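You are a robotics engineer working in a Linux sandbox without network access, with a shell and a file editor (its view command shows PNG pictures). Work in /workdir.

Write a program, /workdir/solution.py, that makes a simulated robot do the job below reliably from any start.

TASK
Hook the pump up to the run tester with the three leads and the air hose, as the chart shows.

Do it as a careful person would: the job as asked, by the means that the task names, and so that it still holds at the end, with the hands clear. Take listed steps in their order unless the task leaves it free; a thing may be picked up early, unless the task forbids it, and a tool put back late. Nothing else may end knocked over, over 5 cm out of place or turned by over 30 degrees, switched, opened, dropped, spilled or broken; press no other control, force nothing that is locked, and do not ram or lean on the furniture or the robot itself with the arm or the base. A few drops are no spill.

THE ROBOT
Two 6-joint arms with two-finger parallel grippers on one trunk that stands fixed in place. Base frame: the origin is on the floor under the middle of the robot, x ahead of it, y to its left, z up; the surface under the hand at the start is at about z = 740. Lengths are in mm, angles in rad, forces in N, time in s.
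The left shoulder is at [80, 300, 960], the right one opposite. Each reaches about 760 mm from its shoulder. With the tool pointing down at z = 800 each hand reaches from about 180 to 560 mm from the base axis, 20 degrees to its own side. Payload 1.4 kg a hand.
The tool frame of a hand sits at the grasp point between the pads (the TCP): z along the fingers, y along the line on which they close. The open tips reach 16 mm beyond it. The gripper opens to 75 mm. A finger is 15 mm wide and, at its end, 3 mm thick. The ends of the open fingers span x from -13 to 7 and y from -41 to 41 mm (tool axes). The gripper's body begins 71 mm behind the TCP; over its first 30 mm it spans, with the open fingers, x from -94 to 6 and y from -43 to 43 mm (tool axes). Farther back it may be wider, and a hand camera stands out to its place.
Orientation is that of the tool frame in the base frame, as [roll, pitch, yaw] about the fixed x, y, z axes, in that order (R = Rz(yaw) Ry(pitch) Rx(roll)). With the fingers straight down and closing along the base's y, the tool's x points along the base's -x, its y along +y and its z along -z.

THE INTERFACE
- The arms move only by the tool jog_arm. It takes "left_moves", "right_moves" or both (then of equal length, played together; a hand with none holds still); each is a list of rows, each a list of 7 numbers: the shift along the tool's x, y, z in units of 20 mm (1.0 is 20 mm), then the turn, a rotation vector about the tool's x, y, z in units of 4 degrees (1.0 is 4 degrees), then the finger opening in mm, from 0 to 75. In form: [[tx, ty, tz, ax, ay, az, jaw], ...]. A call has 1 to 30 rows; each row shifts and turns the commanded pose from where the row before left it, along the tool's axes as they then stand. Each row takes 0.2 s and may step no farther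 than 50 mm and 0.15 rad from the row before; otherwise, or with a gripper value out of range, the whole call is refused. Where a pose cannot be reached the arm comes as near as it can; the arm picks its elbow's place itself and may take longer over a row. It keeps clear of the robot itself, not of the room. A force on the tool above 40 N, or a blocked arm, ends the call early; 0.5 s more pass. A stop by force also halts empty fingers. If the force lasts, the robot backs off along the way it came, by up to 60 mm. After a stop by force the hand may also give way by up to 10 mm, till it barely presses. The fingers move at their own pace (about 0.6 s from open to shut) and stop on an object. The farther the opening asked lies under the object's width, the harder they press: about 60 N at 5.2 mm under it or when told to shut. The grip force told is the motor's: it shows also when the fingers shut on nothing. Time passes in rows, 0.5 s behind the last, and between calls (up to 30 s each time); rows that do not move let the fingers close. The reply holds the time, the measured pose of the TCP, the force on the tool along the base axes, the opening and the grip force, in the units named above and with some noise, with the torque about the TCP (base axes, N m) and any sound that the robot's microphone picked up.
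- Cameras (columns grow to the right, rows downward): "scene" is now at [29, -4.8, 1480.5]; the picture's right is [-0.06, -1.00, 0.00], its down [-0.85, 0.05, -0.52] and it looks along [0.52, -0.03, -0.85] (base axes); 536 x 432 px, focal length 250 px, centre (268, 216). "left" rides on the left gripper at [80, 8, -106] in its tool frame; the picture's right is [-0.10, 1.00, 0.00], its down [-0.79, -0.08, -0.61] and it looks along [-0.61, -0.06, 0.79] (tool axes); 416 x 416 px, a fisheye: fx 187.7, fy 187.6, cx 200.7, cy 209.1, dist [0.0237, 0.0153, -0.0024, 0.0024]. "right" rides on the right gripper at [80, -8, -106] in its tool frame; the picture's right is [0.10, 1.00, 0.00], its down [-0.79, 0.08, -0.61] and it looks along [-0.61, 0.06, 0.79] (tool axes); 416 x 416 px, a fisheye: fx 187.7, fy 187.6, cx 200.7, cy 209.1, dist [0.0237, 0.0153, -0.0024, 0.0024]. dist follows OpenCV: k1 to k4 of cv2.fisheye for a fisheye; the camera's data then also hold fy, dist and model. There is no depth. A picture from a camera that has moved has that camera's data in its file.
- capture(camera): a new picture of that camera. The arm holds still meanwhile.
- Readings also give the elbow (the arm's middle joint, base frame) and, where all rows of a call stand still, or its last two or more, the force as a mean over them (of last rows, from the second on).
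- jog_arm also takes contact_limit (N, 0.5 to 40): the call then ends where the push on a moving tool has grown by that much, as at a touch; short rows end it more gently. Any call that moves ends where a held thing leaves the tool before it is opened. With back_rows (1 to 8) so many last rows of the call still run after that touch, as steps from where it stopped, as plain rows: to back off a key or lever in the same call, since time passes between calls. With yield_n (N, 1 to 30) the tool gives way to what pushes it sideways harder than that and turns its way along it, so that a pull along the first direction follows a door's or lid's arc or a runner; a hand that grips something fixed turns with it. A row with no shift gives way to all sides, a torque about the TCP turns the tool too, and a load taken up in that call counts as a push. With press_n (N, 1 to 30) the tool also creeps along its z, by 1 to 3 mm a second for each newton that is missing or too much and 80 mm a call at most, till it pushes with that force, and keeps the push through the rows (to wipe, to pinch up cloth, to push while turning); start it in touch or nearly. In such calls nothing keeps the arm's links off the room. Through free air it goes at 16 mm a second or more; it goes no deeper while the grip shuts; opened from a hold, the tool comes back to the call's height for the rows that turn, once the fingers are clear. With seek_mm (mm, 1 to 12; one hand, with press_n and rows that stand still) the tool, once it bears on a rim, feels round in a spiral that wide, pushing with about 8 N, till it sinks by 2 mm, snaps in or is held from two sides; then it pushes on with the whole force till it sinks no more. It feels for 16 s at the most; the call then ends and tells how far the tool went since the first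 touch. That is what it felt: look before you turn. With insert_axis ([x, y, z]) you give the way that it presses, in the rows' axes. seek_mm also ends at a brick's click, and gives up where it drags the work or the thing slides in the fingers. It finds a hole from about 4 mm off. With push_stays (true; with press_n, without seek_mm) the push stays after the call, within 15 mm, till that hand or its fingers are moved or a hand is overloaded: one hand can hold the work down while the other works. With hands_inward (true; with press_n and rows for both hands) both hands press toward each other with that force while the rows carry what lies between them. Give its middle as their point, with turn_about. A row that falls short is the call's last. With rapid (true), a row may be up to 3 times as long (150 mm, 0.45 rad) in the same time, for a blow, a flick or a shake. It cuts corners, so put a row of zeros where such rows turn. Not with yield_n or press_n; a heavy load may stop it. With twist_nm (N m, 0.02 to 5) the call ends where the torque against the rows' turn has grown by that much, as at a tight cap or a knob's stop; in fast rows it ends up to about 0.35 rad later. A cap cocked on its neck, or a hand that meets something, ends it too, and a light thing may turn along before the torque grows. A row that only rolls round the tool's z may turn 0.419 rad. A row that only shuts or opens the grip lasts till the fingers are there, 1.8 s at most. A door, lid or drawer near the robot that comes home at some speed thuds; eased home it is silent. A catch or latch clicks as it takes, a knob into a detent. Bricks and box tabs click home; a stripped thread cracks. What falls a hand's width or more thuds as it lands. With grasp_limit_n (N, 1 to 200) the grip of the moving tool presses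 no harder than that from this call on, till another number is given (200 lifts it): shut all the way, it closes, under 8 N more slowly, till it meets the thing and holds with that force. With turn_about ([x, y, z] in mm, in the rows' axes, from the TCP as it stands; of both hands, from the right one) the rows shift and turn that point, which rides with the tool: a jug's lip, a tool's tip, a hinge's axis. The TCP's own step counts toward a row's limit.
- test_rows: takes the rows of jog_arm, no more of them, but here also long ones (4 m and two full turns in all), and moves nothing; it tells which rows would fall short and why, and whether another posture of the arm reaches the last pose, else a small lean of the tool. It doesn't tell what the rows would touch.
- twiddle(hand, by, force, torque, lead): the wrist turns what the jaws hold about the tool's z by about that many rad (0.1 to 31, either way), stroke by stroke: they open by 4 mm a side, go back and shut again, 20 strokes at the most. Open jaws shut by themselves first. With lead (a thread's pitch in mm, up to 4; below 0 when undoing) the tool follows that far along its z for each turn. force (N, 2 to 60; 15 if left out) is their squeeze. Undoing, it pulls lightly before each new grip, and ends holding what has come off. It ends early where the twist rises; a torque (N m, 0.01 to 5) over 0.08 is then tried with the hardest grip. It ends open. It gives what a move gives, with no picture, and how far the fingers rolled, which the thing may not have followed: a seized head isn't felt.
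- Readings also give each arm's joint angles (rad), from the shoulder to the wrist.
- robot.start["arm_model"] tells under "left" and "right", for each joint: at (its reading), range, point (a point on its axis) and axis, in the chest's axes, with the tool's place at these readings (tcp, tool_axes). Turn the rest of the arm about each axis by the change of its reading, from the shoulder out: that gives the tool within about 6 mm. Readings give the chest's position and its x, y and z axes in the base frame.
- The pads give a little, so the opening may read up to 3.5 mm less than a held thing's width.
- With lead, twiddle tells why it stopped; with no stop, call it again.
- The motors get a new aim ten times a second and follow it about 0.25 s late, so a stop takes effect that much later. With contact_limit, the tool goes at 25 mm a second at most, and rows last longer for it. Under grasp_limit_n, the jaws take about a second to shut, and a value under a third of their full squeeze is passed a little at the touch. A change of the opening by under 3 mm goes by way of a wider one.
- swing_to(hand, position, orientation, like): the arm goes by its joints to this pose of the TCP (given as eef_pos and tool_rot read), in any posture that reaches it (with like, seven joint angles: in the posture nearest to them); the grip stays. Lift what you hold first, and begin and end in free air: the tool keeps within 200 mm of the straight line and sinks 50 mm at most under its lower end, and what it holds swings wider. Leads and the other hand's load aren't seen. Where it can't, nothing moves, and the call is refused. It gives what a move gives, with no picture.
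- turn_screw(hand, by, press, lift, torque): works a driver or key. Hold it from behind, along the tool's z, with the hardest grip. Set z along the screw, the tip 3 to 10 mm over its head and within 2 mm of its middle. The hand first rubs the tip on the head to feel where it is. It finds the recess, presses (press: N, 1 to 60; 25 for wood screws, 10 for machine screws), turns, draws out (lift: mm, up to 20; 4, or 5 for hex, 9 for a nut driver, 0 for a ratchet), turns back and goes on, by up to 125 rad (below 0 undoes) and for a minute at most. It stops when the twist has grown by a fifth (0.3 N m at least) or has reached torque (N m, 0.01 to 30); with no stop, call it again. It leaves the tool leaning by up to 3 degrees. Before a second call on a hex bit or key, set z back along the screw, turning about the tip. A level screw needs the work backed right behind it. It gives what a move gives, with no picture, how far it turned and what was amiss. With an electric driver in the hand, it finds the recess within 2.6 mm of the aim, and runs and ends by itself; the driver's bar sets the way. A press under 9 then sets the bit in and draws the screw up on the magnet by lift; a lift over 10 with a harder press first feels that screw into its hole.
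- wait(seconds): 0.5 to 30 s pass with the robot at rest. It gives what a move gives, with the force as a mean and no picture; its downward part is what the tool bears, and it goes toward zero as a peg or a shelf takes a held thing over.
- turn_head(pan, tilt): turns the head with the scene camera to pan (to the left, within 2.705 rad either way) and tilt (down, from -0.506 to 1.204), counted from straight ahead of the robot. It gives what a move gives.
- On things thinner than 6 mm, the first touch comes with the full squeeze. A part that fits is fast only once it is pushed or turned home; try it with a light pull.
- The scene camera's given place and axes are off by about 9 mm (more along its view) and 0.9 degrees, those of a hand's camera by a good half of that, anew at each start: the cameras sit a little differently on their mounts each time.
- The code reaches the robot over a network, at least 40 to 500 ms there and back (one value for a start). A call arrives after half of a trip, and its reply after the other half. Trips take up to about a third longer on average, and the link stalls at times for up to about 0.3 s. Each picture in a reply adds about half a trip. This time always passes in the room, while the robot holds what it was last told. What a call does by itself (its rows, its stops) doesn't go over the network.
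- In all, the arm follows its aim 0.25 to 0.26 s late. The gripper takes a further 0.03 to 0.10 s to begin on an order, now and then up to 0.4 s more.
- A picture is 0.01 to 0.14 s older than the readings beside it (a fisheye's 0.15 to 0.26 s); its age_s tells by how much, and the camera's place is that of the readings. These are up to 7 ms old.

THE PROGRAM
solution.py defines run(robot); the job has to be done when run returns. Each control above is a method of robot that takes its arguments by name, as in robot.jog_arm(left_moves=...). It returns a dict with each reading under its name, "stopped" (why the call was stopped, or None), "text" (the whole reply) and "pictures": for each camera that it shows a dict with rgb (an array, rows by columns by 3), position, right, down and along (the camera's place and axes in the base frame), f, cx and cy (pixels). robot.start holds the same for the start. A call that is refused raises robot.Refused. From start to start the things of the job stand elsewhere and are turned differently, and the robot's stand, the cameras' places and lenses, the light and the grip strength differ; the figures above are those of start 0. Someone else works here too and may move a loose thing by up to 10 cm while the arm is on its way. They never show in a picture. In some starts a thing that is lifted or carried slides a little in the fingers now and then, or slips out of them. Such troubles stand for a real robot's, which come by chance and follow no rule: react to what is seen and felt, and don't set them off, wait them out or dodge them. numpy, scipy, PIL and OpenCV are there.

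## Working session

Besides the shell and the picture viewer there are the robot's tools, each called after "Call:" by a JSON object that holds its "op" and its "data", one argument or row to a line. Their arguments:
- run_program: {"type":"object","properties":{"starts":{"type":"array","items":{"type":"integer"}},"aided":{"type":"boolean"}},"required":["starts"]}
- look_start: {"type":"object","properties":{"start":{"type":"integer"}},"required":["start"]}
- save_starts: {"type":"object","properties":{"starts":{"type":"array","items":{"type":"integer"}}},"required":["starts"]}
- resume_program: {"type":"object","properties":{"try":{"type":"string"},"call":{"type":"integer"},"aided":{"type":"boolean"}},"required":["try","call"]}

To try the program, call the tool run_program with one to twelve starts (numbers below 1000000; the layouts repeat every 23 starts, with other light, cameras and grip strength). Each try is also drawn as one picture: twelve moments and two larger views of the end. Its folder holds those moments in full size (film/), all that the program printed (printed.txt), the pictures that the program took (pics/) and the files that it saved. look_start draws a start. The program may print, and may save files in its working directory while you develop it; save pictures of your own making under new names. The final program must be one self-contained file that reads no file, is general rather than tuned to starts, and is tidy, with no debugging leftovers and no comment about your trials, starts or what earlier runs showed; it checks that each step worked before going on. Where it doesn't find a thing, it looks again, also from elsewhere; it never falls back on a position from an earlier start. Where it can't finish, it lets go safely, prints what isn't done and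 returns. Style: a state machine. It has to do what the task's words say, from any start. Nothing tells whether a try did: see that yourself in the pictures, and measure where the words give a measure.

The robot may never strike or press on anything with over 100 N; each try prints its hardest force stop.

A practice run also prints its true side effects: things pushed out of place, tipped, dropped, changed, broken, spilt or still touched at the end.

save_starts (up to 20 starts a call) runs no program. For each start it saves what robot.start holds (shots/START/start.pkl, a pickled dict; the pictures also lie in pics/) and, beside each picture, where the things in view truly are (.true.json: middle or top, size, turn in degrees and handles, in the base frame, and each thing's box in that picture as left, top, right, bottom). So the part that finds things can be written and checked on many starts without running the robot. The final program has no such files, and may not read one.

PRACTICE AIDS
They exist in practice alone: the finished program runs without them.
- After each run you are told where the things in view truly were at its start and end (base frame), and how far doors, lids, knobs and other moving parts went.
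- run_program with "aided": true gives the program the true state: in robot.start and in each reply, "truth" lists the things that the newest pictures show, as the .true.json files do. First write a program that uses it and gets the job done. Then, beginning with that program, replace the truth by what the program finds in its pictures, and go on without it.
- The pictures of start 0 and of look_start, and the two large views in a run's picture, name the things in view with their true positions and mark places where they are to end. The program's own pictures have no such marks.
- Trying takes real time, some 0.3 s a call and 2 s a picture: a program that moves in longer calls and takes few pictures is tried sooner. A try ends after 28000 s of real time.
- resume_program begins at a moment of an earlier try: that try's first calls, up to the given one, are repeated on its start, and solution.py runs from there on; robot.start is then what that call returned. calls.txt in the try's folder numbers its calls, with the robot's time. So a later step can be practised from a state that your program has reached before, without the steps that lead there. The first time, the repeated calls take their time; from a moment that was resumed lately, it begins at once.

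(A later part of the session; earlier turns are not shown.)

```bash
cd /workdir && cat src/a_head.py src/b_geom.py src/e_arm.py
```

```text
"""Hook a pump up to a run tester with three leads and an air hose.

Poses are 4 x 4 matrices in the base frame (mm).  A plug's frame lies at its
shoulder, a socket's at its mouth; both have x along the way in and z up.
"""
import base64
import re
from dataclasses import dataclass, field
from itertools import product

import cv2
import numpy as np
from scipy.optimize import least_squares
from scipy.spatial.transform import Rotation

TABLE = 740.0


# ---------------------------------------------------------------- geometry

def shift(x=0.0, y=0.0, z=0.0):
    pose = np.eye(4)
    pose[:3, 3] = x, y, z
    return pose


def turn(x=0.0, y=0.0, z=0.0):
    """The pose that turns by this rotation vector, in degrees."""
    pose = np.eye(4)
    pose[:3, :3] = Rotation.from_rotvec([x, y, z], degrees=True).as_matrix()
    return pose


def rotvec(pose):
    return Rotation.from_matrix(pose[..., :3, :3]).as_rotvec(degrees=True)


def inv(pose):
    return np.linalg.inv(pose)


def carry(pose, points):
    return np.asarray(points, float) @ np.swapaxes(pose[..., :3, :3], -1, -2) + (
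        pose[..., None, :3, 3] if pose.ndim > 2 else pose[:3, 3])


def from_axes(axes, place):
    left, _, right = np.linalg.svd(np.array(axes, float).T)
    pose = shift(*place)
    pose[:3, :3] = left @ right
    return pose


def heading(pose):
    return np.degrees(np.arctan2(pose[1, 0], pose[0, 0]))


def distance(a, b):
    return np.linalg.norm(a[:3, 3] - b[:3, 3])


def hand(lean=0.0, roll=0.0):
    """Tool axes for fingers that lean toward x, rolled about x, camera behind."""
    return turn(x=roll) @ turn(y=-lean) @ np.diag([-1.0, 1.0, -1.0, 1.0])


def line(a, b, step, least=0):
    """Poses on the straight way from a (left out) to b, at most step apart."""
    spin = rotvec(inv(a) @ b)
    count = int(max(distance(a, b) / step, np.linalg.norm(spin) / 6, least)) + 1
    return np.array([shift(*(b - a)[:3, 3] * part) @ a @ turn(*spin * part)
                     for part in np.arange(1, count + 1) / count])


def apart(poses, pose):
    """The distance of each pose from another one, seen from above."""
    return np.linalg.norm(poses[..., :2, 3] - pose[:2, 3], axis=-1)


def shaded(eyes, points, solids):
    """Whether a solid stands in each line of sight.  Solids are (frame, boxes)."""
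    hit = False
    for frame, boxes in solids:
        start = carry(inv(frame), eyes)[..., None]
        ray = carry(inv(frame), points)[..., None] - start + 1e-9
        for box in np.reshape(boxes, (-1, 3, 2)):
            ends = (box - start) / ray
            hit = hit | (np.maximum(ends.min(-1).max(-1), 0) < np.minimum(ends.max(-1).min(-1), 1))
    return hit


class Chain:
    """Kinematics of one arm, for many postures at once."""
    JOINTS = [0, 1, 3, 4, 5, 6]
    GIVE = np.array([0, 4e-5, 3e-5, 0, 0, 0])  # rad for each mm of the hand's lever
    USUAL_LEVERS = np.array([0, 330, 200, 0, 0, 0])

    def __init__(self, model, chest):
        self.zero, self.limits, point, axis = (
            np.array(model[key], float)[self.JOINTS] for key in ('at', 'range', 'point', 'axis'))
        self.limits[2, 0] = 0.35  # a straighter elbow does not follow its orders
        self.point = point + chest
        self.axis = axis / np.linalg.norm(axis, axis=1, keepdims=True)
        self.skew = np.cross(np.eye(3), self.axis[:, None])
        self.tool = from_axes(model['tool_axes'], np.add(model['tcp'], chest))

    def links(self, angles):
        """Tool poses, and a point on each joint's axis and that axis."""
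        change = (np.atleast_2d(angles) - self.zero)[..., None, None]
        steps = np.tile(np.eye(4), (len(change), 6, 1, 1))
        steps[..., :3, :3] += np.sin(change) * self.skew + (1 - np.cos(change)) * (self.skew @ self.skew)
        steps[..., :3, 3] = self.point - (steps[..., :3, :3] @ self.point[..., None])[..., 0]
        for joint in range(1, 6):
            steps[:, joint] = steps[:, joint - 1] @ steps[:, joint]
        points = (steps[..., :3, :3] @ self.point[..., None])[..., 0] + steps[..., :3, 3]
        axes = (steps[..., :3, :3] @ self.axis[..., None])[..., 0]
        return steps[:, 5] @ self.tool, points, axes

    def forward(self, angles):
        poses = self.links(angles)[0]
        return poses if np.ndim(angles) > 1 else poses[0]

    def sag(self, angles):
        """How much more than usual the arm's weight bends shoulder and elbow, unnoticed by the motors."""
        poses, points, axes = self.links(angles)
        levers = np.cross(carry(poses, [[-15, 0, -90]]) - points, axes)[..., 2]
        return (self.GIVE * (levers - self.USUAL_LEVERS)).reshape(np.shape(angles))

    def solve(self, poses, seed=None):
        """Joint angles for each pose, and whether they reach it."""
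        wrist = carry(poses, [[0, 0, -166]])[:, 0] - self.point[0]
        angles = np.tile([0.0, 0.6, 1.4, 0.5, 1.57, 0.0], (len(poses), 1))
        angles[:, 0] = np.arctan2(wrist[:, 1], wrist[:, 0]) * self.axis[0, 2]
        if seed is not None:
            angles[:] = seed
        miss = np.full(len(poses), np.inf)
        busy = np.arange(len(poses))
        for _ in range(30):
            tool, points, axes = self.links(angles[busy])
            goal = poses[busy]
            error = np.hstack([goal[:, :3, 3] - tool[:, :3, 3],
                               150 * np.radians(rotvec(goal[:, :3, :3] @ tool[:, :3, :3].transpose(0, 2, 1)))])
            miss[busy] = np.linalg.norm(error, axis=1)
            slope = np.concatenate([np.cross(axes, tool[:, None, :3, 3] - points), 150 * axes], 2)
            step = np.linalg.solve(slope @ slope.transpose(0, 2, 1) + 10 * np.eye(6), slope @ error[..., None])[..., 0]
            step /= np.maximum(1, np.abs(step).max(1, keepdims=True) / 0.5)
            angles[busy] = np.clip(angles[busy] + step, self.limits[:, 0] - 0.15, self.limits[:, 1] + 0.15)
            busy = busy[miss[busy] > 0.02]
            if not len(busy):
                break
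        return angles, miss < 0.5

    def room(self, angles):
        """How far the joint nearest to its stop is from it."""
        return np.minimum(angles - self.limits[:, 0], self.limits[:, 1] - angles).min(-1)


# ------------------------------------------------------------------ cameras

class View:
    """A picture with its lens and the camera's pose."""

    def __init__(self, picture):
        self.rgb = picture['rgb'].astype(np.float32)
        self.pose = from_axes([picture[key] for key in ('right', 'down', 'along')], picture['position'])
        self.focal = np.array([picture['f'], picture.get('fy', picture['f'])])
        self.centre = np.array([picture['cx'], picture['cy']])
        self.fisheye = picture.get('dist')
        self.free = np.ones(self.rgb.shape[:2], np.float32)

    def image_of(self, local):
        """Pixels of points given in the camera's axes."""
        if self.fisheye is None:
            return self.centre + self.focal * local[..., :2] / np.maximum(local[..., 2:], 1)
        radius = np.linalg.norm(local[..., :2], axis=-1, keepdims=True) + 1e-9
        angle = np.arctan2(radius, local[..., 2:])
        bent = angle * np.polyval([*self.fisheye[::-1], 1], angle ** 2)
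        return self.centre + self.focal * local[..., :2] * bent / radius

    def pixels(self, points):
        return self.image_of(carry(inv(self.pose), points))

    def sample(self, image, points, blend=cv2.INTER_LINEAR):
        """What an image of this view shows at a 2D array of points."""
        return cv2.remap(image, self.pixels(points).astype(np.float32), None, blend)

    def pixel_size(self, point):
        return np.linalg.norm(point - self.pose[:3, 3]) / self.focal[0]


def blur(image, sigma):
    return cv2.GaussianBlur(image, (0, 0), sigma) if sigma > 0.2 else image


def gray(rgb):
    return rgb @ np.array([0.3, 0.59, 0.11], np.float32)


# --------------------------------------------------------------------- arms

class Setback(Exception):
    """A step did not work; the job may go on another way."""


FINGER = np.array([[7, 0, 16], [7, 3, 16], [-8, 0, 16], [-8, 3, 16], [6, 8, -5], [5, 25, -55], [5, 26, -70],
                   [5, 0, -70], [-70, 0, -48], [-88, 0, -66], [-88, 20, -66]], float)
EDGES = np.linspace(FINGER[[0, 2]], FINGER[[7, 8]], 50).reshape(-1, 3)
BODY = corners((-94, 6, -46, 46, -105, -67))
EYE = np.array([80.0, 0, -106])
CAMERA = corners((66, 92, -24, 24, -122, -104))
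WRIST = corners((-50, 45, -42, 42, -205, -115))
HULL = np.vstack([filled(part) for part in (BODY, CAMERA, WRIST)])
FINGER_HULL = np.vstack([FINGER[:4], filled(FINGER)])
STIFFNESS = 1000 * np.array([80, 80, 80, 10, 10, 10])  # N mm per rad, joint by joint
SLACK = np.array([16, 20, 10, 22, 16, 12]) / 1000  # rad; a joint that turns back stands still for less than this
TUG = 10  # N; a cable that holds back harder would loosen plugs or drag the pump
BACKLASH = 0.0023  # rad either way between motor and link, in the one joint that gravity does not load


def fingers(opening):
    return [(FINGER + [0, opening / 2, 0]) * [1, side, 1] for side in (1, -1)]


def lowest(poses, opening):
    """The height of the hand's lowest point over the table."""
    return carry(poses, np.vstack([*fingers(opening), HULL]))[..., 2].min(-1) - TABLE


class Arm:
    """One arm with its camera.  All its poses are true ones, by its calibration."""

    def __init__(self, robot, name):
        self.robot, self.name = robot, name
        self.side = 1 if name == 'left' else -1
        self.chain = Chain(robot.start['arm_model'][name], np.array(robot.start['chest position']))
        self.sightings, self.tips, self.touches = [], [], []
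        self.balance = np.ones(3, np.float32)
        self.load = np.zeros(6)
        self.sounds = []
        self.swivel = robot.start[name + '_joint angles'][0]
        self.note(robot.start)
        self.mount = inv(self.chain.forward(self.angles)) @ View(robot.start['pictures'][name]).pose
        self.adjust(np.zeros(13))
        self.jaw = min(75.0, self.opening)
        self.parking = shift(200, 540 * self.side, 1000) @ turn(z=55 * self.side) @ hand(20)

    def adjust(self, fit):
        """Take on a calibration: joint offsets, the camera's seat, and the error of its ranges in per cent."""
        self.fit, self.bias, self.stretch = fit, np.radians(fit[:6]), fit[12] / 100
        self.camera = self.mount @ shift(*fit[6:9]) @ turn(*fit[9:12])

    def note(self, reply):
        reading = shift(*reply[self.name + '_eef_pos'])
        reading[:3, :3] = Rotation.from_euler('xyz', reply[self.name + '_tool_rot']).as_matrix()
        motors = np.array(reply[self.name + '_joint angles'])[Chain.JOINTS]
        self.swivel = np.clip(self.swivel, motors[0] - BACKLASH, motors[0] + BACKLASH)
        self.lag = np.r_[motors[0] - self.swivel, np.zeros(5)]
        self.angles = self.chain.solve(reading[None], motors)[0][0] - self.lag
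        self.opening = reply[self.name + '_opening']
        for heard in re.findall('heard:.*', reply.get('text', '')):
            self.sounds += re.findall('snap|click|pop', heard)

    def true(self, angles):
        """The joints' true angles at these readings."""
        return angles + self.bias + self.chain.sag(angles)

    @property
    def pose(self):
        return self.chain.forward(self.true(self.angles))

    @property
    def latched(self):
        return bool(self.sounds) and self.sounds[-1] != 'pop'

    def solve(self, poses):
        """Joint readings for true poses, and their room to the stops (below 0: out of reach)."""
        angles, reached = self.chain.solve(np.asarray(poses))
        angles -= self.bias + self.chain.sag(angles - self.bias)
        return angles, np.where(reached, self.chain.room(angles), -1)

    def jog(self, rows, **options):
        reply = self.robot.jog_arm(**{self.name + '_moves': rows}, **options)
        self.note(reply)
        return reply['stopped']

    def still(self, count):
        return [[0.0] * 6 + [self.jaw]] * count

    def follow(self, postures, **options):
        """Go through these postures; tells why the arm stopped early, if it did."""
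        stopped = None
        while len(postures) and not stopped:
            start, self.load = self.angles + self.load, np.zeros(6)
            postures = np.vstack([self.sweep([start, postures[0]], 46, 8), *postures[1:]])
            poses, postures = self.chain.forward(np.vstack([start, postures[:29]])), postures[29:]
            steps = inv(poses[:-1]) @ poses[1:]
            rows = np.column_stack([steps[:, :3, 3] / 20, rotvec(steps) / 4, np.full(len(steps), self.jaw)]).tolist()
            stopped = self.jog(rows + self.still(0 if options else 1), **options)
        return stopped

    def haul(self, postures):
        """Follow the postures slowly, as long as the cable follows; a single stop may be the joints' friction."""
        stopped, place = self.follow(postures, contact_limit=TUG), None
        while stopped and 'as was asked' in stopped:
            if place is not None and distance(place, self.pose) < 20:
                return 'the cable is caught'
            place = self.pose
            postures = postures[np.abs(postures - self.angles).sum(1).argmin():]
            stopped = self.follow(postures, contact_limit=TUG)
        return stopped

    def go(self, postures):
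        stopped = self.follow(postures) if self.jaw else self.haul(postures)
        if stopped:
            raise Setback(stopped)

    def straight(self, goal, step, load=0.0):
        """Aims on the straight way to a pose, the last one beyond it by a load."""
        postures, room = self.solve(line(self.pose, goal, step, np.abs(load - self.load).max() / 0.025))
        if room.min() < -0.02:
            raise Setback('the arm does not reach')
        return postures + np.linspace(self.load, load + np.zeros(6), len(postures) + 1)[1:]

    def move(self, goal, step=15):
        self.go(self.straight(goal, step))

    def press(self, goal, force, point):
        """Aim at a pose and, by the give of the joints, beyond it, so as to bear on a point with a force."""
        _, pivots, axes = self.chain.links(self.true(self.angles))
        aims = self.straight(goal, 3, np.cross(axes[0], point - pivots[0]) @ force / STIFFNESS)
        stopped = self.follow(aims)
        if not stopped:
            self.load = aims[-1] - self.angles
        return stopped

    def rise(self, height):
        """Lift the hand straight up, or up and back as far as the arm reaches."""
        goals = np.array([shift(-back, 0, height * part) @ self.pose for part in (1, 0.5) for back in (0, 25)])
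        self.move(goals[(self.solve(goals)[1] > 0).argmax()])

    def approach(self, goal, way):
        """Come to a pose along a way, each joint with its slack taken up, so that the hand can go straight on."""
        (before, there), room = self.solve([shift(*-way) @ goal, goal])
        if room.min() < -0.02:
            raise Setback('the arm does not reach')
        before += np.where(there > before - 0.001, -SLACK, SLACK)
        self.swivel = before[0]
        stopped = self.follow([*self.sweep([self.angles, before], 15), before, *self.sweep([before, there], 4), there])
        if stopped:
            raise Setback(stopped)

    def settle(self, goal, way, tolerances, tries):
        """Approach a pose again and again, till the hand is within the tolerances along x, y and z."""
        for _ in range(tries):
            self.approach(goal, way)
            if (np.abs(self.pose - goal)[:3, 3] < tolerances).all():
                break

    def touch_down(self, goal):
        """Sink toward a pose that should put the fingertips on the table; tells how far above it they touch."""
        for _ in range(2):
            self.follow(self.straight(shift(z=-16) @ goal, 4), contact_limit=7)
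            if self.pose[2, 3] < goal[2, 3] + 4:
                break
        return self.pose[2, 3] - goal[2, 3]

    def grip(self, opening):
        aim, self.jaw = self.angles + self.load, float(opening)
        self.jog(self.still(2))
        self.load = aim - self.angles

    def clearance(self, angles, opening, solids):
        """For each posture the least distance of hand, wrist and forearm from the solids."""
        if not len(angles):
            return np.zeros(0)
        poses, joints, axes = self.chain.links(self.true(angles))
        blade = FINGER_HULL + [0, opening / 2, 0]
        points = carry(poses, np.vstack([HULL, blade, blade * [1, -1, 1]]))
        forearm = np.linspace(joints[:, 2], joints[:, 3], 6, axis=1)
        motor = np.linspace(joints[:, 4], joints[:, 4] + 40 * self.side * axes[:, 4], 3, axis=1)
        radii = np.repeat([0, 52, 38], [part.shape[1] for part in (points, forearm, motor)])
        points = np.concatenate([points, forearm, motor], 1)
        least = np.full(len(poses), np.inf)
        for frame, boxes in solids:
            local = carry(inv(frame), points).astype(np.float32)
            for box in np.reshape(boxes, (-1, 3, 2)).astype(np.float32):
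                gaps = np.maximum(box[:, 0] - local, local - box[:, 1])
                outside = np.linalg.norm(np.maximum(gaps, 0), axis=2) + np.minimum(gaps.max(2), 0)
                least = np.minimum(least, (outside - radii).min(1))
        return least

    def sweep(self, postures, step, degrees=6):
        """Postures on the way through the given ones, near enough for a row each."""
        way = []
        for start, end in zip(postures, postures[1:]):
            poses = self.chain.forward(np.linspace(start, end, 11))
            moves = inv(poses[:-1]) @ poses[1:]
            longest = max(np.linalg.norm(moves[:, :3, 3], axis=1).max() / step,
                          np.linalg.norm(rotvec(moves), axis=1).max() / degrees)
            way.extend(np.linspace(start, end, int(10 * longest) + 2)[1:])
        return np.array(way)

    def travel(self, goal, solids, margin=20, step=36, height=100):
        """Go to a pose through free air, over the cables, by the first of several ways that is clear."""
        ends = np.array([self.pose, goal])
        ends[:, 2, 3] += np.maximum(0, height - lowest(ends, self.jaw))
        home = shift(300, 250 * self.side, 960) @ hand(15)
        raised = [shift(-back, 0, up) @ ends for back, up in ((0, 0), (45, 0), (0, 60), (60, 60), (110, 130), (0, 190))]
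        for way in (*raised, *([first, home, last] for first, last in raised), []):
            postures, room = self.solve([*way, goal])
            if room[-1] < 0:
                break
            angles = self.sweep([self.angles, *postures[room >= 0]], step)
            check = np.vstack([self.angles, angles])
            gaps = self.clearance(check, self.jaw, solids)
            heights = lowest(self.chain.forward(self.true(check)), self.jaw)
            if (gaps.min() >= min(margin, gaps[0] - 1, gaps[-1] - 1)
                    and heights.min() >= min(40, heights[0] - 8, heights[-1] - 8)):
                self.go(angles)
                if distance(self.pose, goal) > 15:
                    self.move(goal)
                if distance(self.pose, goal) > 25:
                    raise Setback('the arm fell short')
                return
        raise Setback('no free way')

    def look(self):
        view = View(self.robot.capture(camera=self.name)['pictures'][self.name])
        self.angles = self.chain.solve((view.pose @ inv(self.mount))[None], self.angles)[0][0] - self.lag
        view.pose = self.pose @ self.camera
        for part in (*fingers(self.opening), BODY, WRIST):
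            blot(view.free, view.image_of(carry(inv(self.camera), filled(part))))
        view.free[np.hypot(*(np.indices(view.free.shape).T - view.centre[::-1]).T) > 208] = 0
        view.free = cv2.erode(view.free, np.ones((7, 7)))
        return view

    def sight_tips(self):
        """Note where the fingertips show against the mat."""
        view = self.look()
        colour = blur(view.rgb - view.rgb.mean(2, keepdims=True), 0.6)
        along, across = np.meshgrid(np.arange(-26, 26, 0.25), np.arange(-22, 22, 0.25), indexing='ij')
        for side in (1, -1):
            tip = np.array([6.5, side * (self.opening / 2 + 1.5), 16])
            end, shaft = view.image_of(carry(inv(self.camera), [tip, tip + [0, 2 * side, -12]]))
            ahead = (end - shaft) / np.linalg.norm(end - shaft)
            aside = np.array([-ahead[1], ahead[0]])
            pixels = end + along[..., None] * ahead + across[..., None] * aside
            patch = np.linalg.norm(cv2.remap(colour, pixels.astype(np.float32), None, cv2.INTER_CUBIC), axis=2)
            level = (np.median(patch[along > 0]) + np.percentile(patch[along < -18], 10)) / 2
            labels = cv2.connectedComponents((patch < level).astype(np.uint8))[1]
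            if labels[0].any():
                finger = labels == np.bincount(labels[0][labels[0] > 0]).argmax()
                reach = along[finger].max()
                middle = across[finger & (along > reach - 4)].mean()
                self.tips.append((view, tip, end + reach * ahead + middle * aside))

    def tip_errors(self):
        if not self.tips:
            return np.zeros((0, 2))
        views, tips, pixels = zip(*self.tips)
        return views[0].image_of(carry(inv(self.camera), tips)) - pixels

    def misfit(self):
        """How far the calibration is from all that was seen and felt, in units of the expected error."""
        parts = [self.fit / [0.7, 0.7, 0.7, 2.5, 2.5, 3, 4, 4, 6, 0.35, 0.35, 0.35, 1.5], self.tip_errors() / 0.5]
        if self.sightings:
            panels, angles, seen = map(np.array, zip(*self.sightings))
            middles = np.array([[panel.middle] for panel in panels])
            seen[:, :3, 3] += self.stretch * carry(seen, middles)[:, 0]
            eyes = self.chain.forward(self.true(angles)) @ self.camera
            offsets = inv([panel.pose for panel in panels]) @ eyes @ seen
            parts += [(carry(offsets, middles) - middles) / 0.8, rotvec(offsets) / 0.7]
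        if self.touches:
            parts.append(lowest(self.chain.forward(self.true(np.array(self.touches))), 22) / 0.8)
        return np.concatenate([part.ravel() for part in parts])


def refit(arms, panels):
    """Fit the calibration of the arms and the places of the panels together."""
    before = [panel.pose for panel in panels]

    def errors(values):
        moves = values[26:].reshape(2, 4)
        for arm, fit in zip(arms, values[:26].reshape(2, 13)):
            arm.adjust(fit.copy())
        for panel, pose, move in zip(panels, before, moves):
            panel.pose = pose @ shift(*move[:3]) @ turn(z=move[3])
        standing = [(panel.pose[2, 3] - TABLE - panel.height, heading(panel.pose) / 0.5) for panel in panels]
        return np.concatenate([moves[:, :2].ravel() / 100, *standing, *(arm.misfit() for arm in arms)])

    start = np.concatenate([*(arm.fit for arm in arms), np.zeros(8)])
    errors(least_squares(errors, start, loss='soft_l1', f_scale=1.5, ftol=1e-4).x)
```

```bash
cd /workdir && cat dev/trace_job.py dev/mk.sh dev/final.sh; ls -la runs/031_start82 runs/031_start81; nproc; free -g; df -h /workdir | tail -1
```

```text
"dev wrapper: runs core.Job with logging"
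from harness import *
import core, copy
from core import *
def slim(v):
    w=copy.copy(v); w.rgb=v.rgb.astype('u1'); w.free=v.free.astype('u1'); return w
class Enough(BaseException): pass
STATES='draw_back find_panels calibrate survey search fish inspect pick lift lay_down bring measure enter push regrip reseat withdraw release set_aside put_down get_clear verify give_up'.split()
def main(robot,limit=2500,patch=None):
    sys.stdout=open('out.txt','w',buffering=1); spy=Spy(robot); log=[]; t0=time.time(); job=Job(spy); cur=['']; last={}
    if patch: patch(job,spy)
    def pl(p): return f"{p.kind} {p.arm.name} cost {p.cost:.0f} plug {pstr(p.handle)} open {p.opening} lean {np.degrees(np.arcsin(p.grasp[0,2])):.0f} gx {p.grasp[0,3]:.1f} -> {pstr(p.target) if p.target is not None else job.lead.labels[p.panel]}" if p else 'None'
    def true(P):
        c=(P@shift(-12))[:3,3]; T=[t for t in spy.truth if 'plug' in t['name'] and job.lead.name.split()[0].replace('air','hose') in t['name']]
        if not T: return ''
        t=min(T,key=lambda t:np.linalg.norm(np.array(t['centre'])-c))
        return f"true d {np.array(t['centre'])-c} z {t['centre'][2]} yaw {t.get('yaw')} tilt {t.get('tilt')}"
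    def wrap(cls,name,after=None,state=False):
        f=getattr(cls,name)
        def g(*a,**k):
            if state and name=='survey' and spy.t>limit: raise Enough()
            if state: cur[0]=name; print(f'== {name} #{spy.n} t={spy.t:.0f} real={time.time()-t0:.0f}',job.lead.name)
            try: r=f(*a,**k)
            except Exception as e:
                if state and not isinstance(e,Setback): traceback.print_exc(file=sys.stdout)
                raise
            if after: after(r,*a)
            return r
        g.__name__=name; setattr(cls,name,g)
    def keep(v,who):
        log.append(dict(tag=cur[0],view=slim(v),who=who,n=spy.n,truth=spy.truth,lead=job.lead.name,plan=job.plan and {k:(job.panels.index(x) if k=='panel' and x else x) for k,x in vars(job.plan).items() if k!='arm'},
             panels=[p.pose for p in job.panels],arms=[dict(camera=a.camera,bias=a.bias,fit=a.fit,pose=a.pose,angles=a.angles,balance=a.balance,opening=a.opening) for a in job.arms],plugged=[[job.panels.index(p) for p in l.plugged] for l in job.leads],failures=job.planner and list(job.planner.failures)))
    wrap(Arm,'look',lambda r,s:keep(r,s.name)); wrap(Job,'look_over',lambda r,s:keep(r,'scene'))
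    after=dict(
      calibrate=lambda r,s:[print(' ',a.name,len(a.sightings),a.fit,pstr(p.pose),np.abs(a.tip_errors()).max(1),'misfit %.1f'%np.abs(a.misfit()).max()) for a,p in zip(s.arms,s.panels)],
      survey=lambda r,s:r==s.inspect and print('  aim',s.lead.name,pstr(s.aim[1]),s.aim[0].name),
      search=lambda r,s:r==s.inspect and print('  aim',s.lead.name,pstr(s.aim[1]),s.aim[0].name),
      inspect=lambda r,s:(print('  plan',pl(s.plan)),print('  ',true(s.plan.handle))), fish=lambda r,s:print('  plan',pl(s.plan)),
      pick=lambda r,s:print('  opening',s.plan.arm.opening,'grasp',pstr(s.plan.grasp)),
      set_aside=lambda r,s:s.plan.target is not None and print('  aside',pstr(s.plan.target)),
      measure=lambda r,s:print('  socket',pstr(s.socket),'d',(s.socket-s.lead.socket(s.plan.panel))[:3,3],true(s.held())))
    for n in STATES: wrap(Job,n,after.get(n),True)
    wrap(core,'seat_of',lambda r,*a:print('  held','None' if r is None else 'z%.1f/p%.0f'%((r@shift(-12))[2,3],rotvec(r)[1])))
    wrap(Panel,'align',lambda r,*a:cur[0]=='measure' and print('  match %.2f'%r[1]))
    wrap(Arm,'touch_down',lambda r,s,goal:(last.update(goal=goal),print('  touch',(s.pose-goal)[:3,3],rotvec(inv(goal)@s.pose))))
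    wrap(Arm,'press',lambda r,s,*a:cur[0]=='pick' and print('  pressed',(s.pose-last['goal'])[:3,3]))
    wrap(Arm,'grip',lambda r,s,*a:cur[0]=='pick' and print('  grip',a,s.opening,spy.last[s.name+'_grasp_force'],(s.pose-last['goal'])[:3,3],spy.last[s.name+'_force']))
    wrap(Arm,'approach',lambda r,s,g,w:print('   settled',pstr(inv(job.socket)@job.held())) if cur[0]=='enter' else print('   came',(s.pose-g)[:3,3]))
    wrap(Job,'bear',lambda r,s,sh,F=0:print('   #%d bear'%spy.n,np.array(sh),F,'->',pstr(inv(job.socket)@job.held()),spy.last[s.plan.arm.name+'_force'],s.plan.arm.opening,s.plan.arm.sounds))
    try: job.run()
    except Enough: print('time cap')
    except Exception: traceback.print_exc(file=sys.stdout)
    finally:
        msg=f"real {time.time()-t0:.0f} t {spy.t:.0f} calls {spy.n} pics {spy.npic} plugged {[len(l.plugged) for l in job.leads]} setbacks {[l.setbacks for l in job.leads]} rounds {job.rounds}"
        print(msg); pickle.dump(log,open('log.pkl','wb')); pickle.dump(({a:b for a,b in robot.start.items() if a!='pictures'},spy.log),open('calls.pkl','wb')); sys.stdout.close(); sys.stdout=sys.__stdout__; print(msg)
#!/bin/bash
cd /workdir; python3 dev/build.py
cat > solution.py <<F
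import sys; sys.path.insert(0,'/workdir/dev')
import trace_job
def run(robot): trace_job.main(robot,${1:-2500})
F
echo "# $(md5sum dev/core.py)" >> solution.py
#!/bin/bash
cd /workdir; python3 dev/build.py; cat src/*.py > solution.py; python3 -m py_compile solution.py && md5sum solution.py && wc solution.py
runs/031_start81:
total 3384
drwxr-xr-x   2 agent agent    4096 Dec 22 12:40 .
drwxr-xr-x 122 agent agent    4096 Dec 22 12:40 ..
-rw-r--r--   1 agent agent 2297913 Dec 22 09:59 calls.pkl
-rw-r--r--   1 agent agent   20875 Jan  1  1970 calls.txt
-rw-r--r--   1 agent agent 1050063 Jan  1  1970 film.png
-rw-r--r--   1 agent agent   66346 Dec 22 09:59 out.txt
-rw-r--r--   1 agent agent      91 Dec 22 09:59 printed.txt
-rw-r--r--   1 agent agent     154 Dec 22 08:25 solution.py

runs/031_start82:
total 2492
drwxr-xr-x   2 agent agent    4096 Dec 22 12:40 .
drwxr-xr-x 122 agent agent    4096 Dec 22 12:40 ..
-rw-r--r--   1 agent agent 1220218 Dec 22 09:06 calls.pkl
-rw-r--r--   1 agent agent   11311 Jan  1  1970 calls.txt
-rw-r--r--   1 agent agent 1258321 Jan  1  1970 film.png
-rw-r--r--   1 agent agent   39875 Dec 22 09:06 out.txt
-rw-r--r--   1 agent agent      88 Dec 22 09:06 printed.txt
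-rw-r--r--   1 agent agent     154 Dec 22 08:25 solution.py
2
               total        used        free      shared  buff/cache   available
Mem:               3           0           3           0           0           3
Swap:              0           0           0
/dev/vda        252G  2.3G   79G   3% /
```

```bash
cd /workdir && cat dev/brief.py; python3 dev/brief.py 031_start81 2>&1 | cut -c1-230 | head -130
```

```text
import sys,re,glob
runs=[r.split('/')[-1] for a in sys.argv[1:] for r in sorted(glob.glob(f'/workdir/runs/{a}*' if '_' not in a else f'/workdir/runs/{a}'))]
for run in runs:
    print('#####',run); out=''; F=None
    for l in open(f'/workdir/runs/{run}/out.txt'):
        l=l.rstrip(); f=lambda s:re.sub(r'\[(-?\d+)\.\d (-?\d+)\.\d \d+\.\d \| (-?\d+)\.\d [-\d. ]+\]',r'(\1,\2,\3)',s)
        if l.startswith('== survey'): out+='\n'+l.split()[2]
        elif l.startswith('  aim'): aim=' '+f(l[6:]).replace(' lead','').replace('air ','').replace('left','L').replace('right','R'); out+=' '+aim.split()[0][:4]
        elif l.startswith('  plan'): out+=' '+re.sub(r' open [\d.]+| gx [-\d.]+| plug(?= \()| -> $','',f(l[7:]+' ')).replace('left','L').replace('right','R').replace(' cost ','').replace(' lean 49','').replace('lean ','l').replace(' -> ','>').rstrip('-> ')
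        elif l.startswith('  opening'): out+=' o%.0f'%float(l.split()[1])
        elif l.startswith('  aside'): out+=' aside'+f(l[8:])
        elif l.startswith('== release'): out+=f' OK{F}'
        elif l.startswith('== enter'): F=None
        elif l.startswith('== withdraw'): out+=' miss'+last
        elif l.startswith(('== search','== fish','== verify','== put_down','== regrip','== reseat')): out+=' '+l.split()[1].upper()
        elif l.startswith('  held'): out+='' if l.endswith('/p0') else ' '+l[7:]
        elif ' bear ' in l:
            m=re.search(r'\] (\d+) -> \[(\S+) (\S+) (\S+)',l); last='%s(%.0f,%.0f,%.0f)'%(m[1],*map(float,m.groups()[1:]))
            if F is None and l.endswith("'snap']"): F=m[1]
        elif l.startswith('   <'):
            for k in ('thud','pop','blocked','leant','left the tool','passed its limit','out of reach'):
                if k in l: out+=f' <{k}>'
        elif not l.startswith((' ','==')): out+=' !! '+l[:90 if l.startswith('real') else 60]+(aim if l.startswith('inspect') else '')
    print(out.lstrip('\n'))
##### 031_start81
#58 hose move R102 (488,-124,117) l-20>(450,-350,30) o15
#75 purp move L49 (567,382,-76) l20>(422,245,60) !! pick: the fingers came down on something
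#84 purp move L94 (567,382,-77) l20>(422,245,60) o11
#103 purp plug L-7 (409,237,60)>Z2 o11 OK12
#127 purp move L84 (627,428,35) l25>(422,175,30) o11 !! lay_down: no free way PUT_DOWN
#144 purp move L128 (608,413,38) l25>(422,175,30) o11 <out of reach>
#162 purp pull L96 (356,145,60) l-25>(282,70,60) o2
#178 purp move L43 (332,102,23) l25>(422,105,30) o11 <out of reach>
#195 purp plug R-2 (412,105,53)>START o11 miss0(4,-1,-5) miss0(2,-0,-4) miss0(0,-0,-6) miss0(-8,-3,-4) z-5.5/p6 miss0(-6,-5,-8) miss0(3,-1,-4) OK22
#299 blue plug R-4 (376,-26,81)>NEUTRAL o11 OK12
#321 blue move R35 (420,-34,83) l0>(394,35,-30) o11
#340 blue plug L-8 (402,48,-7)>U2 o10 OK12
#366 red move L45 (382,337,-124) l20>(394,280,60) o11
#388 red move L34 (320,380,119) l0>(422,385,30) o11
#406 red plug L-9 (418,380,38)>U1 o11 OK12
#428 red pull L105 (367,224,60) l25>(338,455,60) o2 !! lay_down: the cable is caught PUT_DOWN
#445 red pull L101 (412,404,127) l-25>(338,105,127) o2
#462 red pull L98 (304,147,133) l0>(338,315,133) o1
#485 red move L50 (407,202,-133) l-25>(394,0,60) o11
#504 red plug R3 (390,-12,47)>LINE o11 OK12
#529 hose plug R-5 (479,-235,77)>FLOW o14 OK15
#554 hose pull R100 (327,-243,126) l-49>(422,-70,126) o5
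#579 hose move R272 (406,-64,124) l0>(394,0,0) !! pick: the fingers came down on something
#590 hose move R298 (407,-62,125) l-0>(394,-35,-30) !! pick: the fingers shut to 5.0 mm
#605 hose move R78 (412,-102,-25) l25>(422,-175,-30) o14
#621 hose pull R92 (390,-104,104) l25>(310,-210,104) o5
#639 hose pull L97 (313,-176,70) l-25>(282,-35,70) o4
#660 hose !! inspect: no plug of the air hose lies here hose (344,-91,-170) R
#667 hose pull L149 (372,-74,18) l0>(366,70,18) o5 !! lay_down: the cable is caught PUT_DOWN
#688 hose move R40 (317,-105,-87) l-20>(394,-175,-60) o14
#704 hose plug L-7 (410,-53,-5)>OUT !! pick: the fingers shut to 0.2 mm
#722 hose !! inspect: no plug of the air hose lies here hose (449,-50,-20) L
#728 hose move R35 (343,-74,-87) l-25>(394,-105,-60) o14
#747 hose plug L-7 (370,-66,-74)>OUT o13 !! measure: the plug sits too far askew aside(422,-105,-60)
#776 hose move R229 (302,-36,-152) l0>(394,-140,-60) !! pick: the fingers came down on something
#787 hose pull R248 (374,-43,169) l-25>(422,-175,169) !! pick: the fingers shut to 0.7 mm
#800 hose move R274 (302,-39,-162) l0>(394,-140,-60) !! pick: the fingers came down on something
#811 hose move R42 (378,25,87) l25>(422,-140,-30) !! pick: the fingers shut to 4.1 mm
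#824 hose !! inspect: no plug of the air hose lies here hose (305,-44,-158) L
#834 hose move R87 (375,23,89) l25>(422,-140,-30) !! pick: the fingers shut to 4.1 mm
#847 hose move R171 (374,23,90)>(450,-175,-30) !! pick: the fingers shut to 4.9 mm
#860 hose !! inspect: no plug of the air hose lies here hose (413,-45,-13) L
#866 hose plug L9 (319,-68,-137)>OUT o14 !! bring: the cable is caught aside(422,-140,-60)
#893 hose plug L38 (354,-96,-96)>OUT o14 !! bring: the cable is caught aside(422,-140,-60)
#913 hose pull L226 (419,-61,160) l-49>(450,-175,160) o4
#931 hose move R279 (387,-26,110) l-20>(394,-210,-30) !! pick: the fingers came down on something
#942 hose !! inspect: no plug of the air hose lies here hose (351,-22,111) R
#948 hose pull L203 (410,-148,100) l-25>(310,-105,100) !! pick: the fingers came down on something
#961 hose plug L-7 (428,-102,6)>OUT !! pick: the fingers shut to 5.0 mm
#980 hose move R55 (425,-165,-131) l-25>(394,-105,-60) !! pick: the fingers shut to 2.4 mm
#994 hose plug L38 (437,-87,18)>OUT !! pick: the fingers shut to 4.4 mm
#1008 hose !! inspect: no plug of the air hose lies here hose (331,-45,142) R
#1015 !! Not done: the air hose is not in OUT. !! real 5650 t 3507 calls 1017 pics 155 plugged [2, 2, 2, 1] setbacks [1, 0, 2, 24] rounds 53
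```

```bash
cd /workdir && grep -n "air hose" runs/031_start82/out.txt | wc -l; awk '/== bring/ && /air hose/{p=1} /== survey/{p=0} p' runs/031_start82/out.txt | cut -c1-200 | head -150
```

```text
93
== bring #65 t=153 real=255 air hose
== measure #66 t=164 real=275 air hose
   came [0.6 4.1 2.2]
  held z-2.8/p0
  match 0.96
  match 0.96
  socket [526.3 -80.2 799.9 | 0.0 0.0 0.0] d [-1.3  2.1  0.5] true d [ 3.8 -7.3  3.3] z 802.0 yaw -89.0 tilt 90
== enter #68 t=167 real=291 air hose
   settled [-23.2 -0.8 2.7 | 0.3 -0.1 0.0]
   settled [-22.6 0.5 0.3 | -0.3 -0.1 -0.0]
   #71 bear [-3  0  1] 0 -> [-9.2 -1.1 -0.9 | 0.5 1.3 -1.2] [-4.3, -0.6, 2.6] 13.4 []
   #72 bear [-7.2 -1.1 -0.9] 5 -> [-6.0 -2.2 -0.0 | 0.1 0.2 -0.3] [-3.9, 0.5, -1.6] 13.4 []
   #73 bear [-4.  -2.2 -0. ] 9 -> [-2.7 -3.0 0.1 | 0.2 -0.2 -0.0] [-7.5, 1.1, 0.1] 13.4 []
== push #73 t=179 real=312 air hose
   #74 bear [-0.7 -3.   0.1] 12 -> [-1.4 -3.7 0.2 | 0.2 0.1 0.0] [-13.3, -0.5, 1.2] 13.4 []
   < 75 jog_arm {} ['heard: snap']
   #75 bear [ 0.6 -3.   0.1] 15 -> [3.0 -3.7 -0.5 | -0.1 0.0 0.2] [-13.5, 0.2, 3.4] 13.4 ['snap']
   #76 bear [-2.  -1.5  0.1] 0 -> [0.6 -1.2 -1.2 | 0.2 0.4 0.2] [0.9, 0.4, -0.4] 13.4 ['snap']
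== release #76 t=184 real=320 air hose
== bring #136 t=397 real=633 air hose
== measure #137 t=417 real=672 air hose
   came [-2.   0.4 -1.7]
  held z3.0/p0
  match 0.99
  match 0.99
  socket [523.1 236.4 803.9 | -0.2 0.0 0.0] d [-1.   0.6  1.5] true d [-8.3 -2.3 -1.5] z 802.0 yaw -131.0 tilt 70
== enter #139 t=420 real=680 air hose
   settled [-23.2 -0.2 1.8 | 0.4 -0.1 0.2]
   #141 bear [-3  0  1] 0 -> [-3.0 0.5 0.5 | -0.2 -0.0 -0.0] [-1.9, -1.4, -0.9] 13.7 []
   #142 bear [-1.   0.5  0.5] 5 -> [6.6 0.6 8.3 | 0.0 -1.9 -0.1] [-6.5, -0.4, 1.3] 13.7 []
== withdraw #142 t=427 real=693 air hose
== measure #143 t=429 real=697 air hose
   came [-1.3 -3.2  3.5]
  held z3.0/p0
  match 0.99
  match 0.99
  socket [523.1 236.3 803.5 | -0.2 0.0 0.0] d [-1.1  0.4  1.1] true d [-9.2 -2.1 -1.1] z 809.0 yaw -130.0 tilt 71
== enter #145 t=432 real=705 air hose
   settled [-22.7 1.0 0.8 | 0.2 -0.1 -0.1]
   settled [-21.9 -0.3 4.5 | -0.3 -0.1 0.2]
   settled [-24.3 -0.9 2.2 | 0.0 0.4 -0.0]
   #149 bear [-3.   0.   2.5] 0 -> [-2.1 0.5 1.7 | -0.1 -0.1 -0.3] [-0.5, -0.6, 0.4] 13.7 []
   #150 bear [-0.1  0.5  1.7] 5 -> [6.8 1.0 8.7 | 0.2 -2.0 -0.4] [-7.6, -0.3, 1.2] 13.7 []
== withdraw #150 t=444 real=727 air hose
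== measure #151 t=446 real=731 air hose
   came [-0.5 -2.2  4.1]
  held z-0.5/p0
  match 0.99
  match 0.99
  socket [523.1 236.2 803.5 | -0.2 0.0 0.0] d [-1.   0.3  1.1] true d [-9.2 -2.   0.1] z 807.0 yaw -120.0 tilt 77
== enter #153 t=448 real=738 air hose
   settled [-24.2 0.3 -0.6 | 0.1 -0.2 0.2]
   settled [-23.9 0.2 1.4 | 0.3 0.2 -0.2]
   #156 bear [-3  0  1] 0 -> [-3.4 -1.3 0.6 | 0.1 0.1 0.0] [-2.1, -0.9, -0.4] 13.7 []
   #157 bear [-1.4 -1.3  0.6] 5 -> [3.7 -1.6 6.2 | -0.1 -1.3 -0.0] [-5.4, -0.2, -1.4] 13.7 []
   #158 bear [ 5.7 -1.6  6.2] 9 -> [6.4 0.3 5.9 | 0.1 -0.1 0.3] [-6.8, 0.8, -2.9] 13.7 []
== push #158 t=459 real=758 air hose
   #159 bear [8.4 0.3 5.9] 12 -> [9.3 0.6 5.3 | 0.1 -0.1 0.4] [-9.7, 0.3, 0.2] 13.8 []
   #160 bear [11.3  0.3  5.9] 15 -> [10.8 0.5 4.6 | -0.0 0.2 0.2] [-15.2, 0.4, 5.0] 13.8 []
   #161 bear [12.8  0.3  5.9] 18 -> [12.3 1.0 4.0 | 0.1 0.3 0.2] [-13.7, -1.5, 4.9] 13.8 []
   #162 bear [14.3  0.3  5.9] 22 -> [13.0 1.1 3.3 | 0.2 0.6 0.4] [-24.3, 0.8, 13.5] 13.9 []
   #163 bear [8.  0.1 2.9] 0 -> [10.8 1.4 2.8 | -0.2 0.2 0.4] [1.3, -1.3, 0.7] 13.9 []
== regrip #163 t=465 real=771 air hose
== push #166 t=469 real=777 air hose
   #167 bear [-4.2  0.6 -3.4] 12 -> [-3.2 0.7 -1.2 | -0.0 -0.4 -0.1] [-9.1, -1.0, -0.6] 13.7 []
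   #168 bear [-1.2  0.6 -3.4] 15 -> [-3.0 0.8 -1.7 | -0.0 -0.4 -0.1] [-13.1, 0.9, 2.6] 13.7 []
   #169 bear [-1.   0.6 -3.4] 18 -> [-2.7 1.0 -2.5 | -0.0 -0.0 -0.2] [-15.3, -0.1, 6.1] 13.7 []
   #170 bear [-0.7  0.6 -3.4] 22 -> [-2.0 1.0 -2.9 | -0.0 -0.0 -0.1] [-18.8, 0.0, 9.2] 13.7 []
   #171 bear [-7.   0.3 -1.7] 0 -> [-4.4 1.3 -3.4 | 0.2 0.3 -0.2] [4.4, -1.2, -1.6] 13.7 []
== withdraw #171 t=477 real=788 air hose
== measure #172 t=479 real=791 air hose
   came [-0.7 -2.   2.7]
  held z-1.5/p0
  match 0.99
  match 0.99
  socket [523.8 236.0 803.9 | -0.2 0.0 0.0] d [-0.4  0.2  1.5] true d [ 6.1 -2.2  0.7] z 805.0 yaw -97.0 tilt 116
== enter #174 t=482 real=798 air hose
   settled [-24.1 -0.5 0.8 | -0.2 0.1 -0.3]
   #176 bear [-3  0  1] 0 -> [-11.4 0.4 -9.4 | -0.1 2.8 0.3] [-2.7, -0.6, 0.0] 13.5 []
== withdraw #176 t=487 real=807 air hose
== measure #177 t=489 real=809 air hose
   came [-0.5 -4.1  3.6]
  held z-0.8/p0
  match 0.99
  match 0.99
  socket [523.5 236.6 803.3 | -0.2 0.0 0.0] d [-0.7  0.8  0.9] true d [ 7.  -2.3  0.5] z 807.0 yaw -93.0 tilt 98
== enter #179 t=491 real=818 air hose
   settled [-22.9 0.2 2.9 | -0.2 -0.1 -0.3]
   settled [-22.7 1.6 1.1 | -0.3 0.2 0.2]
   #182 bear [-3.   1.5  2. ] 0 -> [-10.9 0.5 -3.8 | -0.3 1.6 -0.2] [-2.4, -1.2, -0.1] 13.5 []
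   #183 bear [-8.9  0.5 -3.8] 5 -> [-8.3 1.4 -3.4 | 0.2 0.2 -0.2] [-4.4, -1.0, 1.4] 13.5 []
   #184 bear [-6.3  1.4 -3.4] 9 -> [-4.7 0.7 -2.3 | -0.1 -0.2 -0.6] [-6.5, -2.1, -2.3] 13.5 []
== push #184 t=502 real=836 air hose
   #185 bear [-2.7  0.7 -2.3] 12 -> [-3.0 0.3 -2.5 | -0.0 0.1 -0.6] [-14.7, -0.6, 3.2] 13.5 []
   #186 bear [-1.   0.7 -2.3] 15 -> [-2.9 0.5 -2.7 | 0.0 0.1 -0.5] [-14.8, -0.5, 3.9] 13.5 []
   #187 bear [-0.9  0.7 -2.3] 18 -> [-2.6 0.6 -3.1 | -0.1 0.2 -0.6] [-18.1, 0.5, 8.0] 13.4 []
   #188 bear [-0.6  0.7 -2.3] 22 -> [-2.2 0.7 -3.5 | -0.0 0.1 -0.5] [-19.5, -0.6, 9.8] 13.4 []
   #189 bear [-7.2  0.3 -1.1] 0 -> [-4.6 1.6 -3.6 | 0.1 -0.1 -0.6] [4.8, 0.0, -5.6] 13.4 []
== withdraw #189 t=508 real=846 air hose
== measure #190 t=510 real=850 air hose
   came [-1.5 -1.6  3.6]
  held z-2.2/p0
  match 0.99
  match 0.99
  socket [523.4 236.3 803.6 | -0.2 0.0 0.0] d [-0.7  0.5  1.2] true d [ 6.7 -1.9  1.6] z 806.0 yaw -93.0 tilt 98
== enter #192 t=513 real=857 air hose
   settled [-23.4 -1.6 1.9 | 0.0 -0.0 0.0]
   #194 bear [-3.  -1.5  2. ] 0 -> [-11.0 -0.0 -5.6 | 0.1 2.1 0.3] [-2.3, -0.9, 0.3] 13.4 []
   #195 bear [-9.  -0.  -5.6] 5 -> [-8.5 0.6 -5.2 | -0.1 0.4 -0.1] [-5.4, -0.2, -2.3] 13.4 []
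   #196 bear [-6.5  0.6 -5.2] 9 -> [-4.2 0.6 -4.2 | -0.3 0.1 -0.1] [-9.9, -0.6, -0.5] 13.4 []
== push #196 t=521 real=872 air hose
   #197 bear [-2.2  0.6 -4.2] 12 -> [-2.7 0.2 -4.4 | -0.2 0.5 -0.0] [-15.4, 0.3, 4.1] 13.4 []
   #198 bear [-0.7  0.6 -4.2] 15 -> [-2.4 0.3 -4.7 | -0.3 0.6 -0.2] [-16.3, -0.2, 4.0] 13.4 []
   #199 bear [-0.4  0.6 -4.2] 18 -> [-1.8 1.6 -5.0 | 0.1 0.8 0.1] [-17.0, 0.5, 7.6] 13.4 []
   #200 bear [ 0.2  0.6 -4.2] 22 -> [-1.4 0.9 -5.5 | -0.0 0.8 0.1] [-21.6, -0.7, 11.3] 13.4 []
   #201 bear [-6.4  0.3 -2.1] 0 -> [-4.1 0.0 -6.0 | -0.4 0.5 -0.3] [5.5, -0.7, -3.8] 13.4 []
== withdraw #201 t=528 real=884 air hose
== measure #202 t=529 real=886 air hose
   came [-2.9 -2.1  0.4]
  held z0.0/p-16
measure: the plug sits too far askew
== set_aside #204 t=532 real=892 air hose
  aside [394.0 70.0 748.0 | -60.0 0.0 0.0]
== lay_down #204 t=532 real=892 air hose
   < 207 jog_arm {'contact_limit': 7} ["stopped in row 6 (left hand): the force on the tool changed by as much as was asked; the commanded pose now lies on the row's line, as far along as the tool got
   < 208 jog_arm {'contact_limit': 7} ["stopped in row 4 (left hand): the force on the tool changed by as much as was asked; the commanded pose now lies on the row's line, as far along as the tool got
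  touch [ 8.3 -2.8  3.9] [-1.  -2.1  0.1]
== get_clear #208 t=552 real=928 air hose
== bring #222 t=593 real=973 air hose
== measure #223 t=602 real=988 air hose
   came [-0.5  0.2 -0. ]
  held z-2.8/p0
  match 0.99
  match 0.99
  socket [523.9 236.0 803.6 | -0.2 0.0 0.0] d [-0.3  0.3  1.4] true d [-0.2 -2.1  2.7] z 802.0 yaw 109.0 tilt 98
== enter #225 t=604 real=995 air hose
   settled [-24.2 -1.0 -0.4 | -0.2 0.1 -0.2]
   settled [-22.9 0.9 0.6 | 0.1 0.0 0.1]
   settled [-22.3 -0.8 1.2 | -0.0 -0.1 0.0]
   #229 bear [-3  0  1] 0 -> [-7.8 0.4 -2.9 | 0.1 1.0 0.3] [-1.7, -0.4, -0.2] 13.7 []
   #230 bear [-5.8  0.4 -2.9] 5 -> [-6.8 0.6 -2.5 | -0.1 0.4 0.1] [-5.7, -1.3, 0.4] 13.5 []
   #231 bear [-4.8  0.6 -2.5] 9 -> [-5.6 0.5 -1.7 | -0.3 0.0 0.1] [-10.2, -1.1, -1.1] 13.5 []
== push #231 t=617 real=1016 air hose
   #232 bear [-3.6  0.5 -1.7] 12 -> [-4.4 0.3 -1.4 | -0.3 0.1 0.0] [-13.0, 0.1, 1.0] 13.5 []
   #233 bear [-2.4  0.5 -1.7] 15 -> [0.3 0.6 -5.0 | -0.1 -0.2 -0.1] [-6.4, -0.5, -2.7] 13.5 []
   #234 bear [ 2.3  0.5 -1.7] 18 -> [2.7 0.8 -5.7 | -0.0 -0.3 -0.1] [-14.8, 0.0, 2.1] 13.5 []
   #235 bear [-2.3  0.2 -0.8] 0 -> [0.0 0.4 -6.6 | -0.2 0.4 -0.1] [3.3, -1.0, -1.5] 13.5 []
== withdraw #235 t=623 real=1025 air hose
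== measure #236 t=625 real=1028 air hose
   came [-0.3 -2.1  1.9]
```

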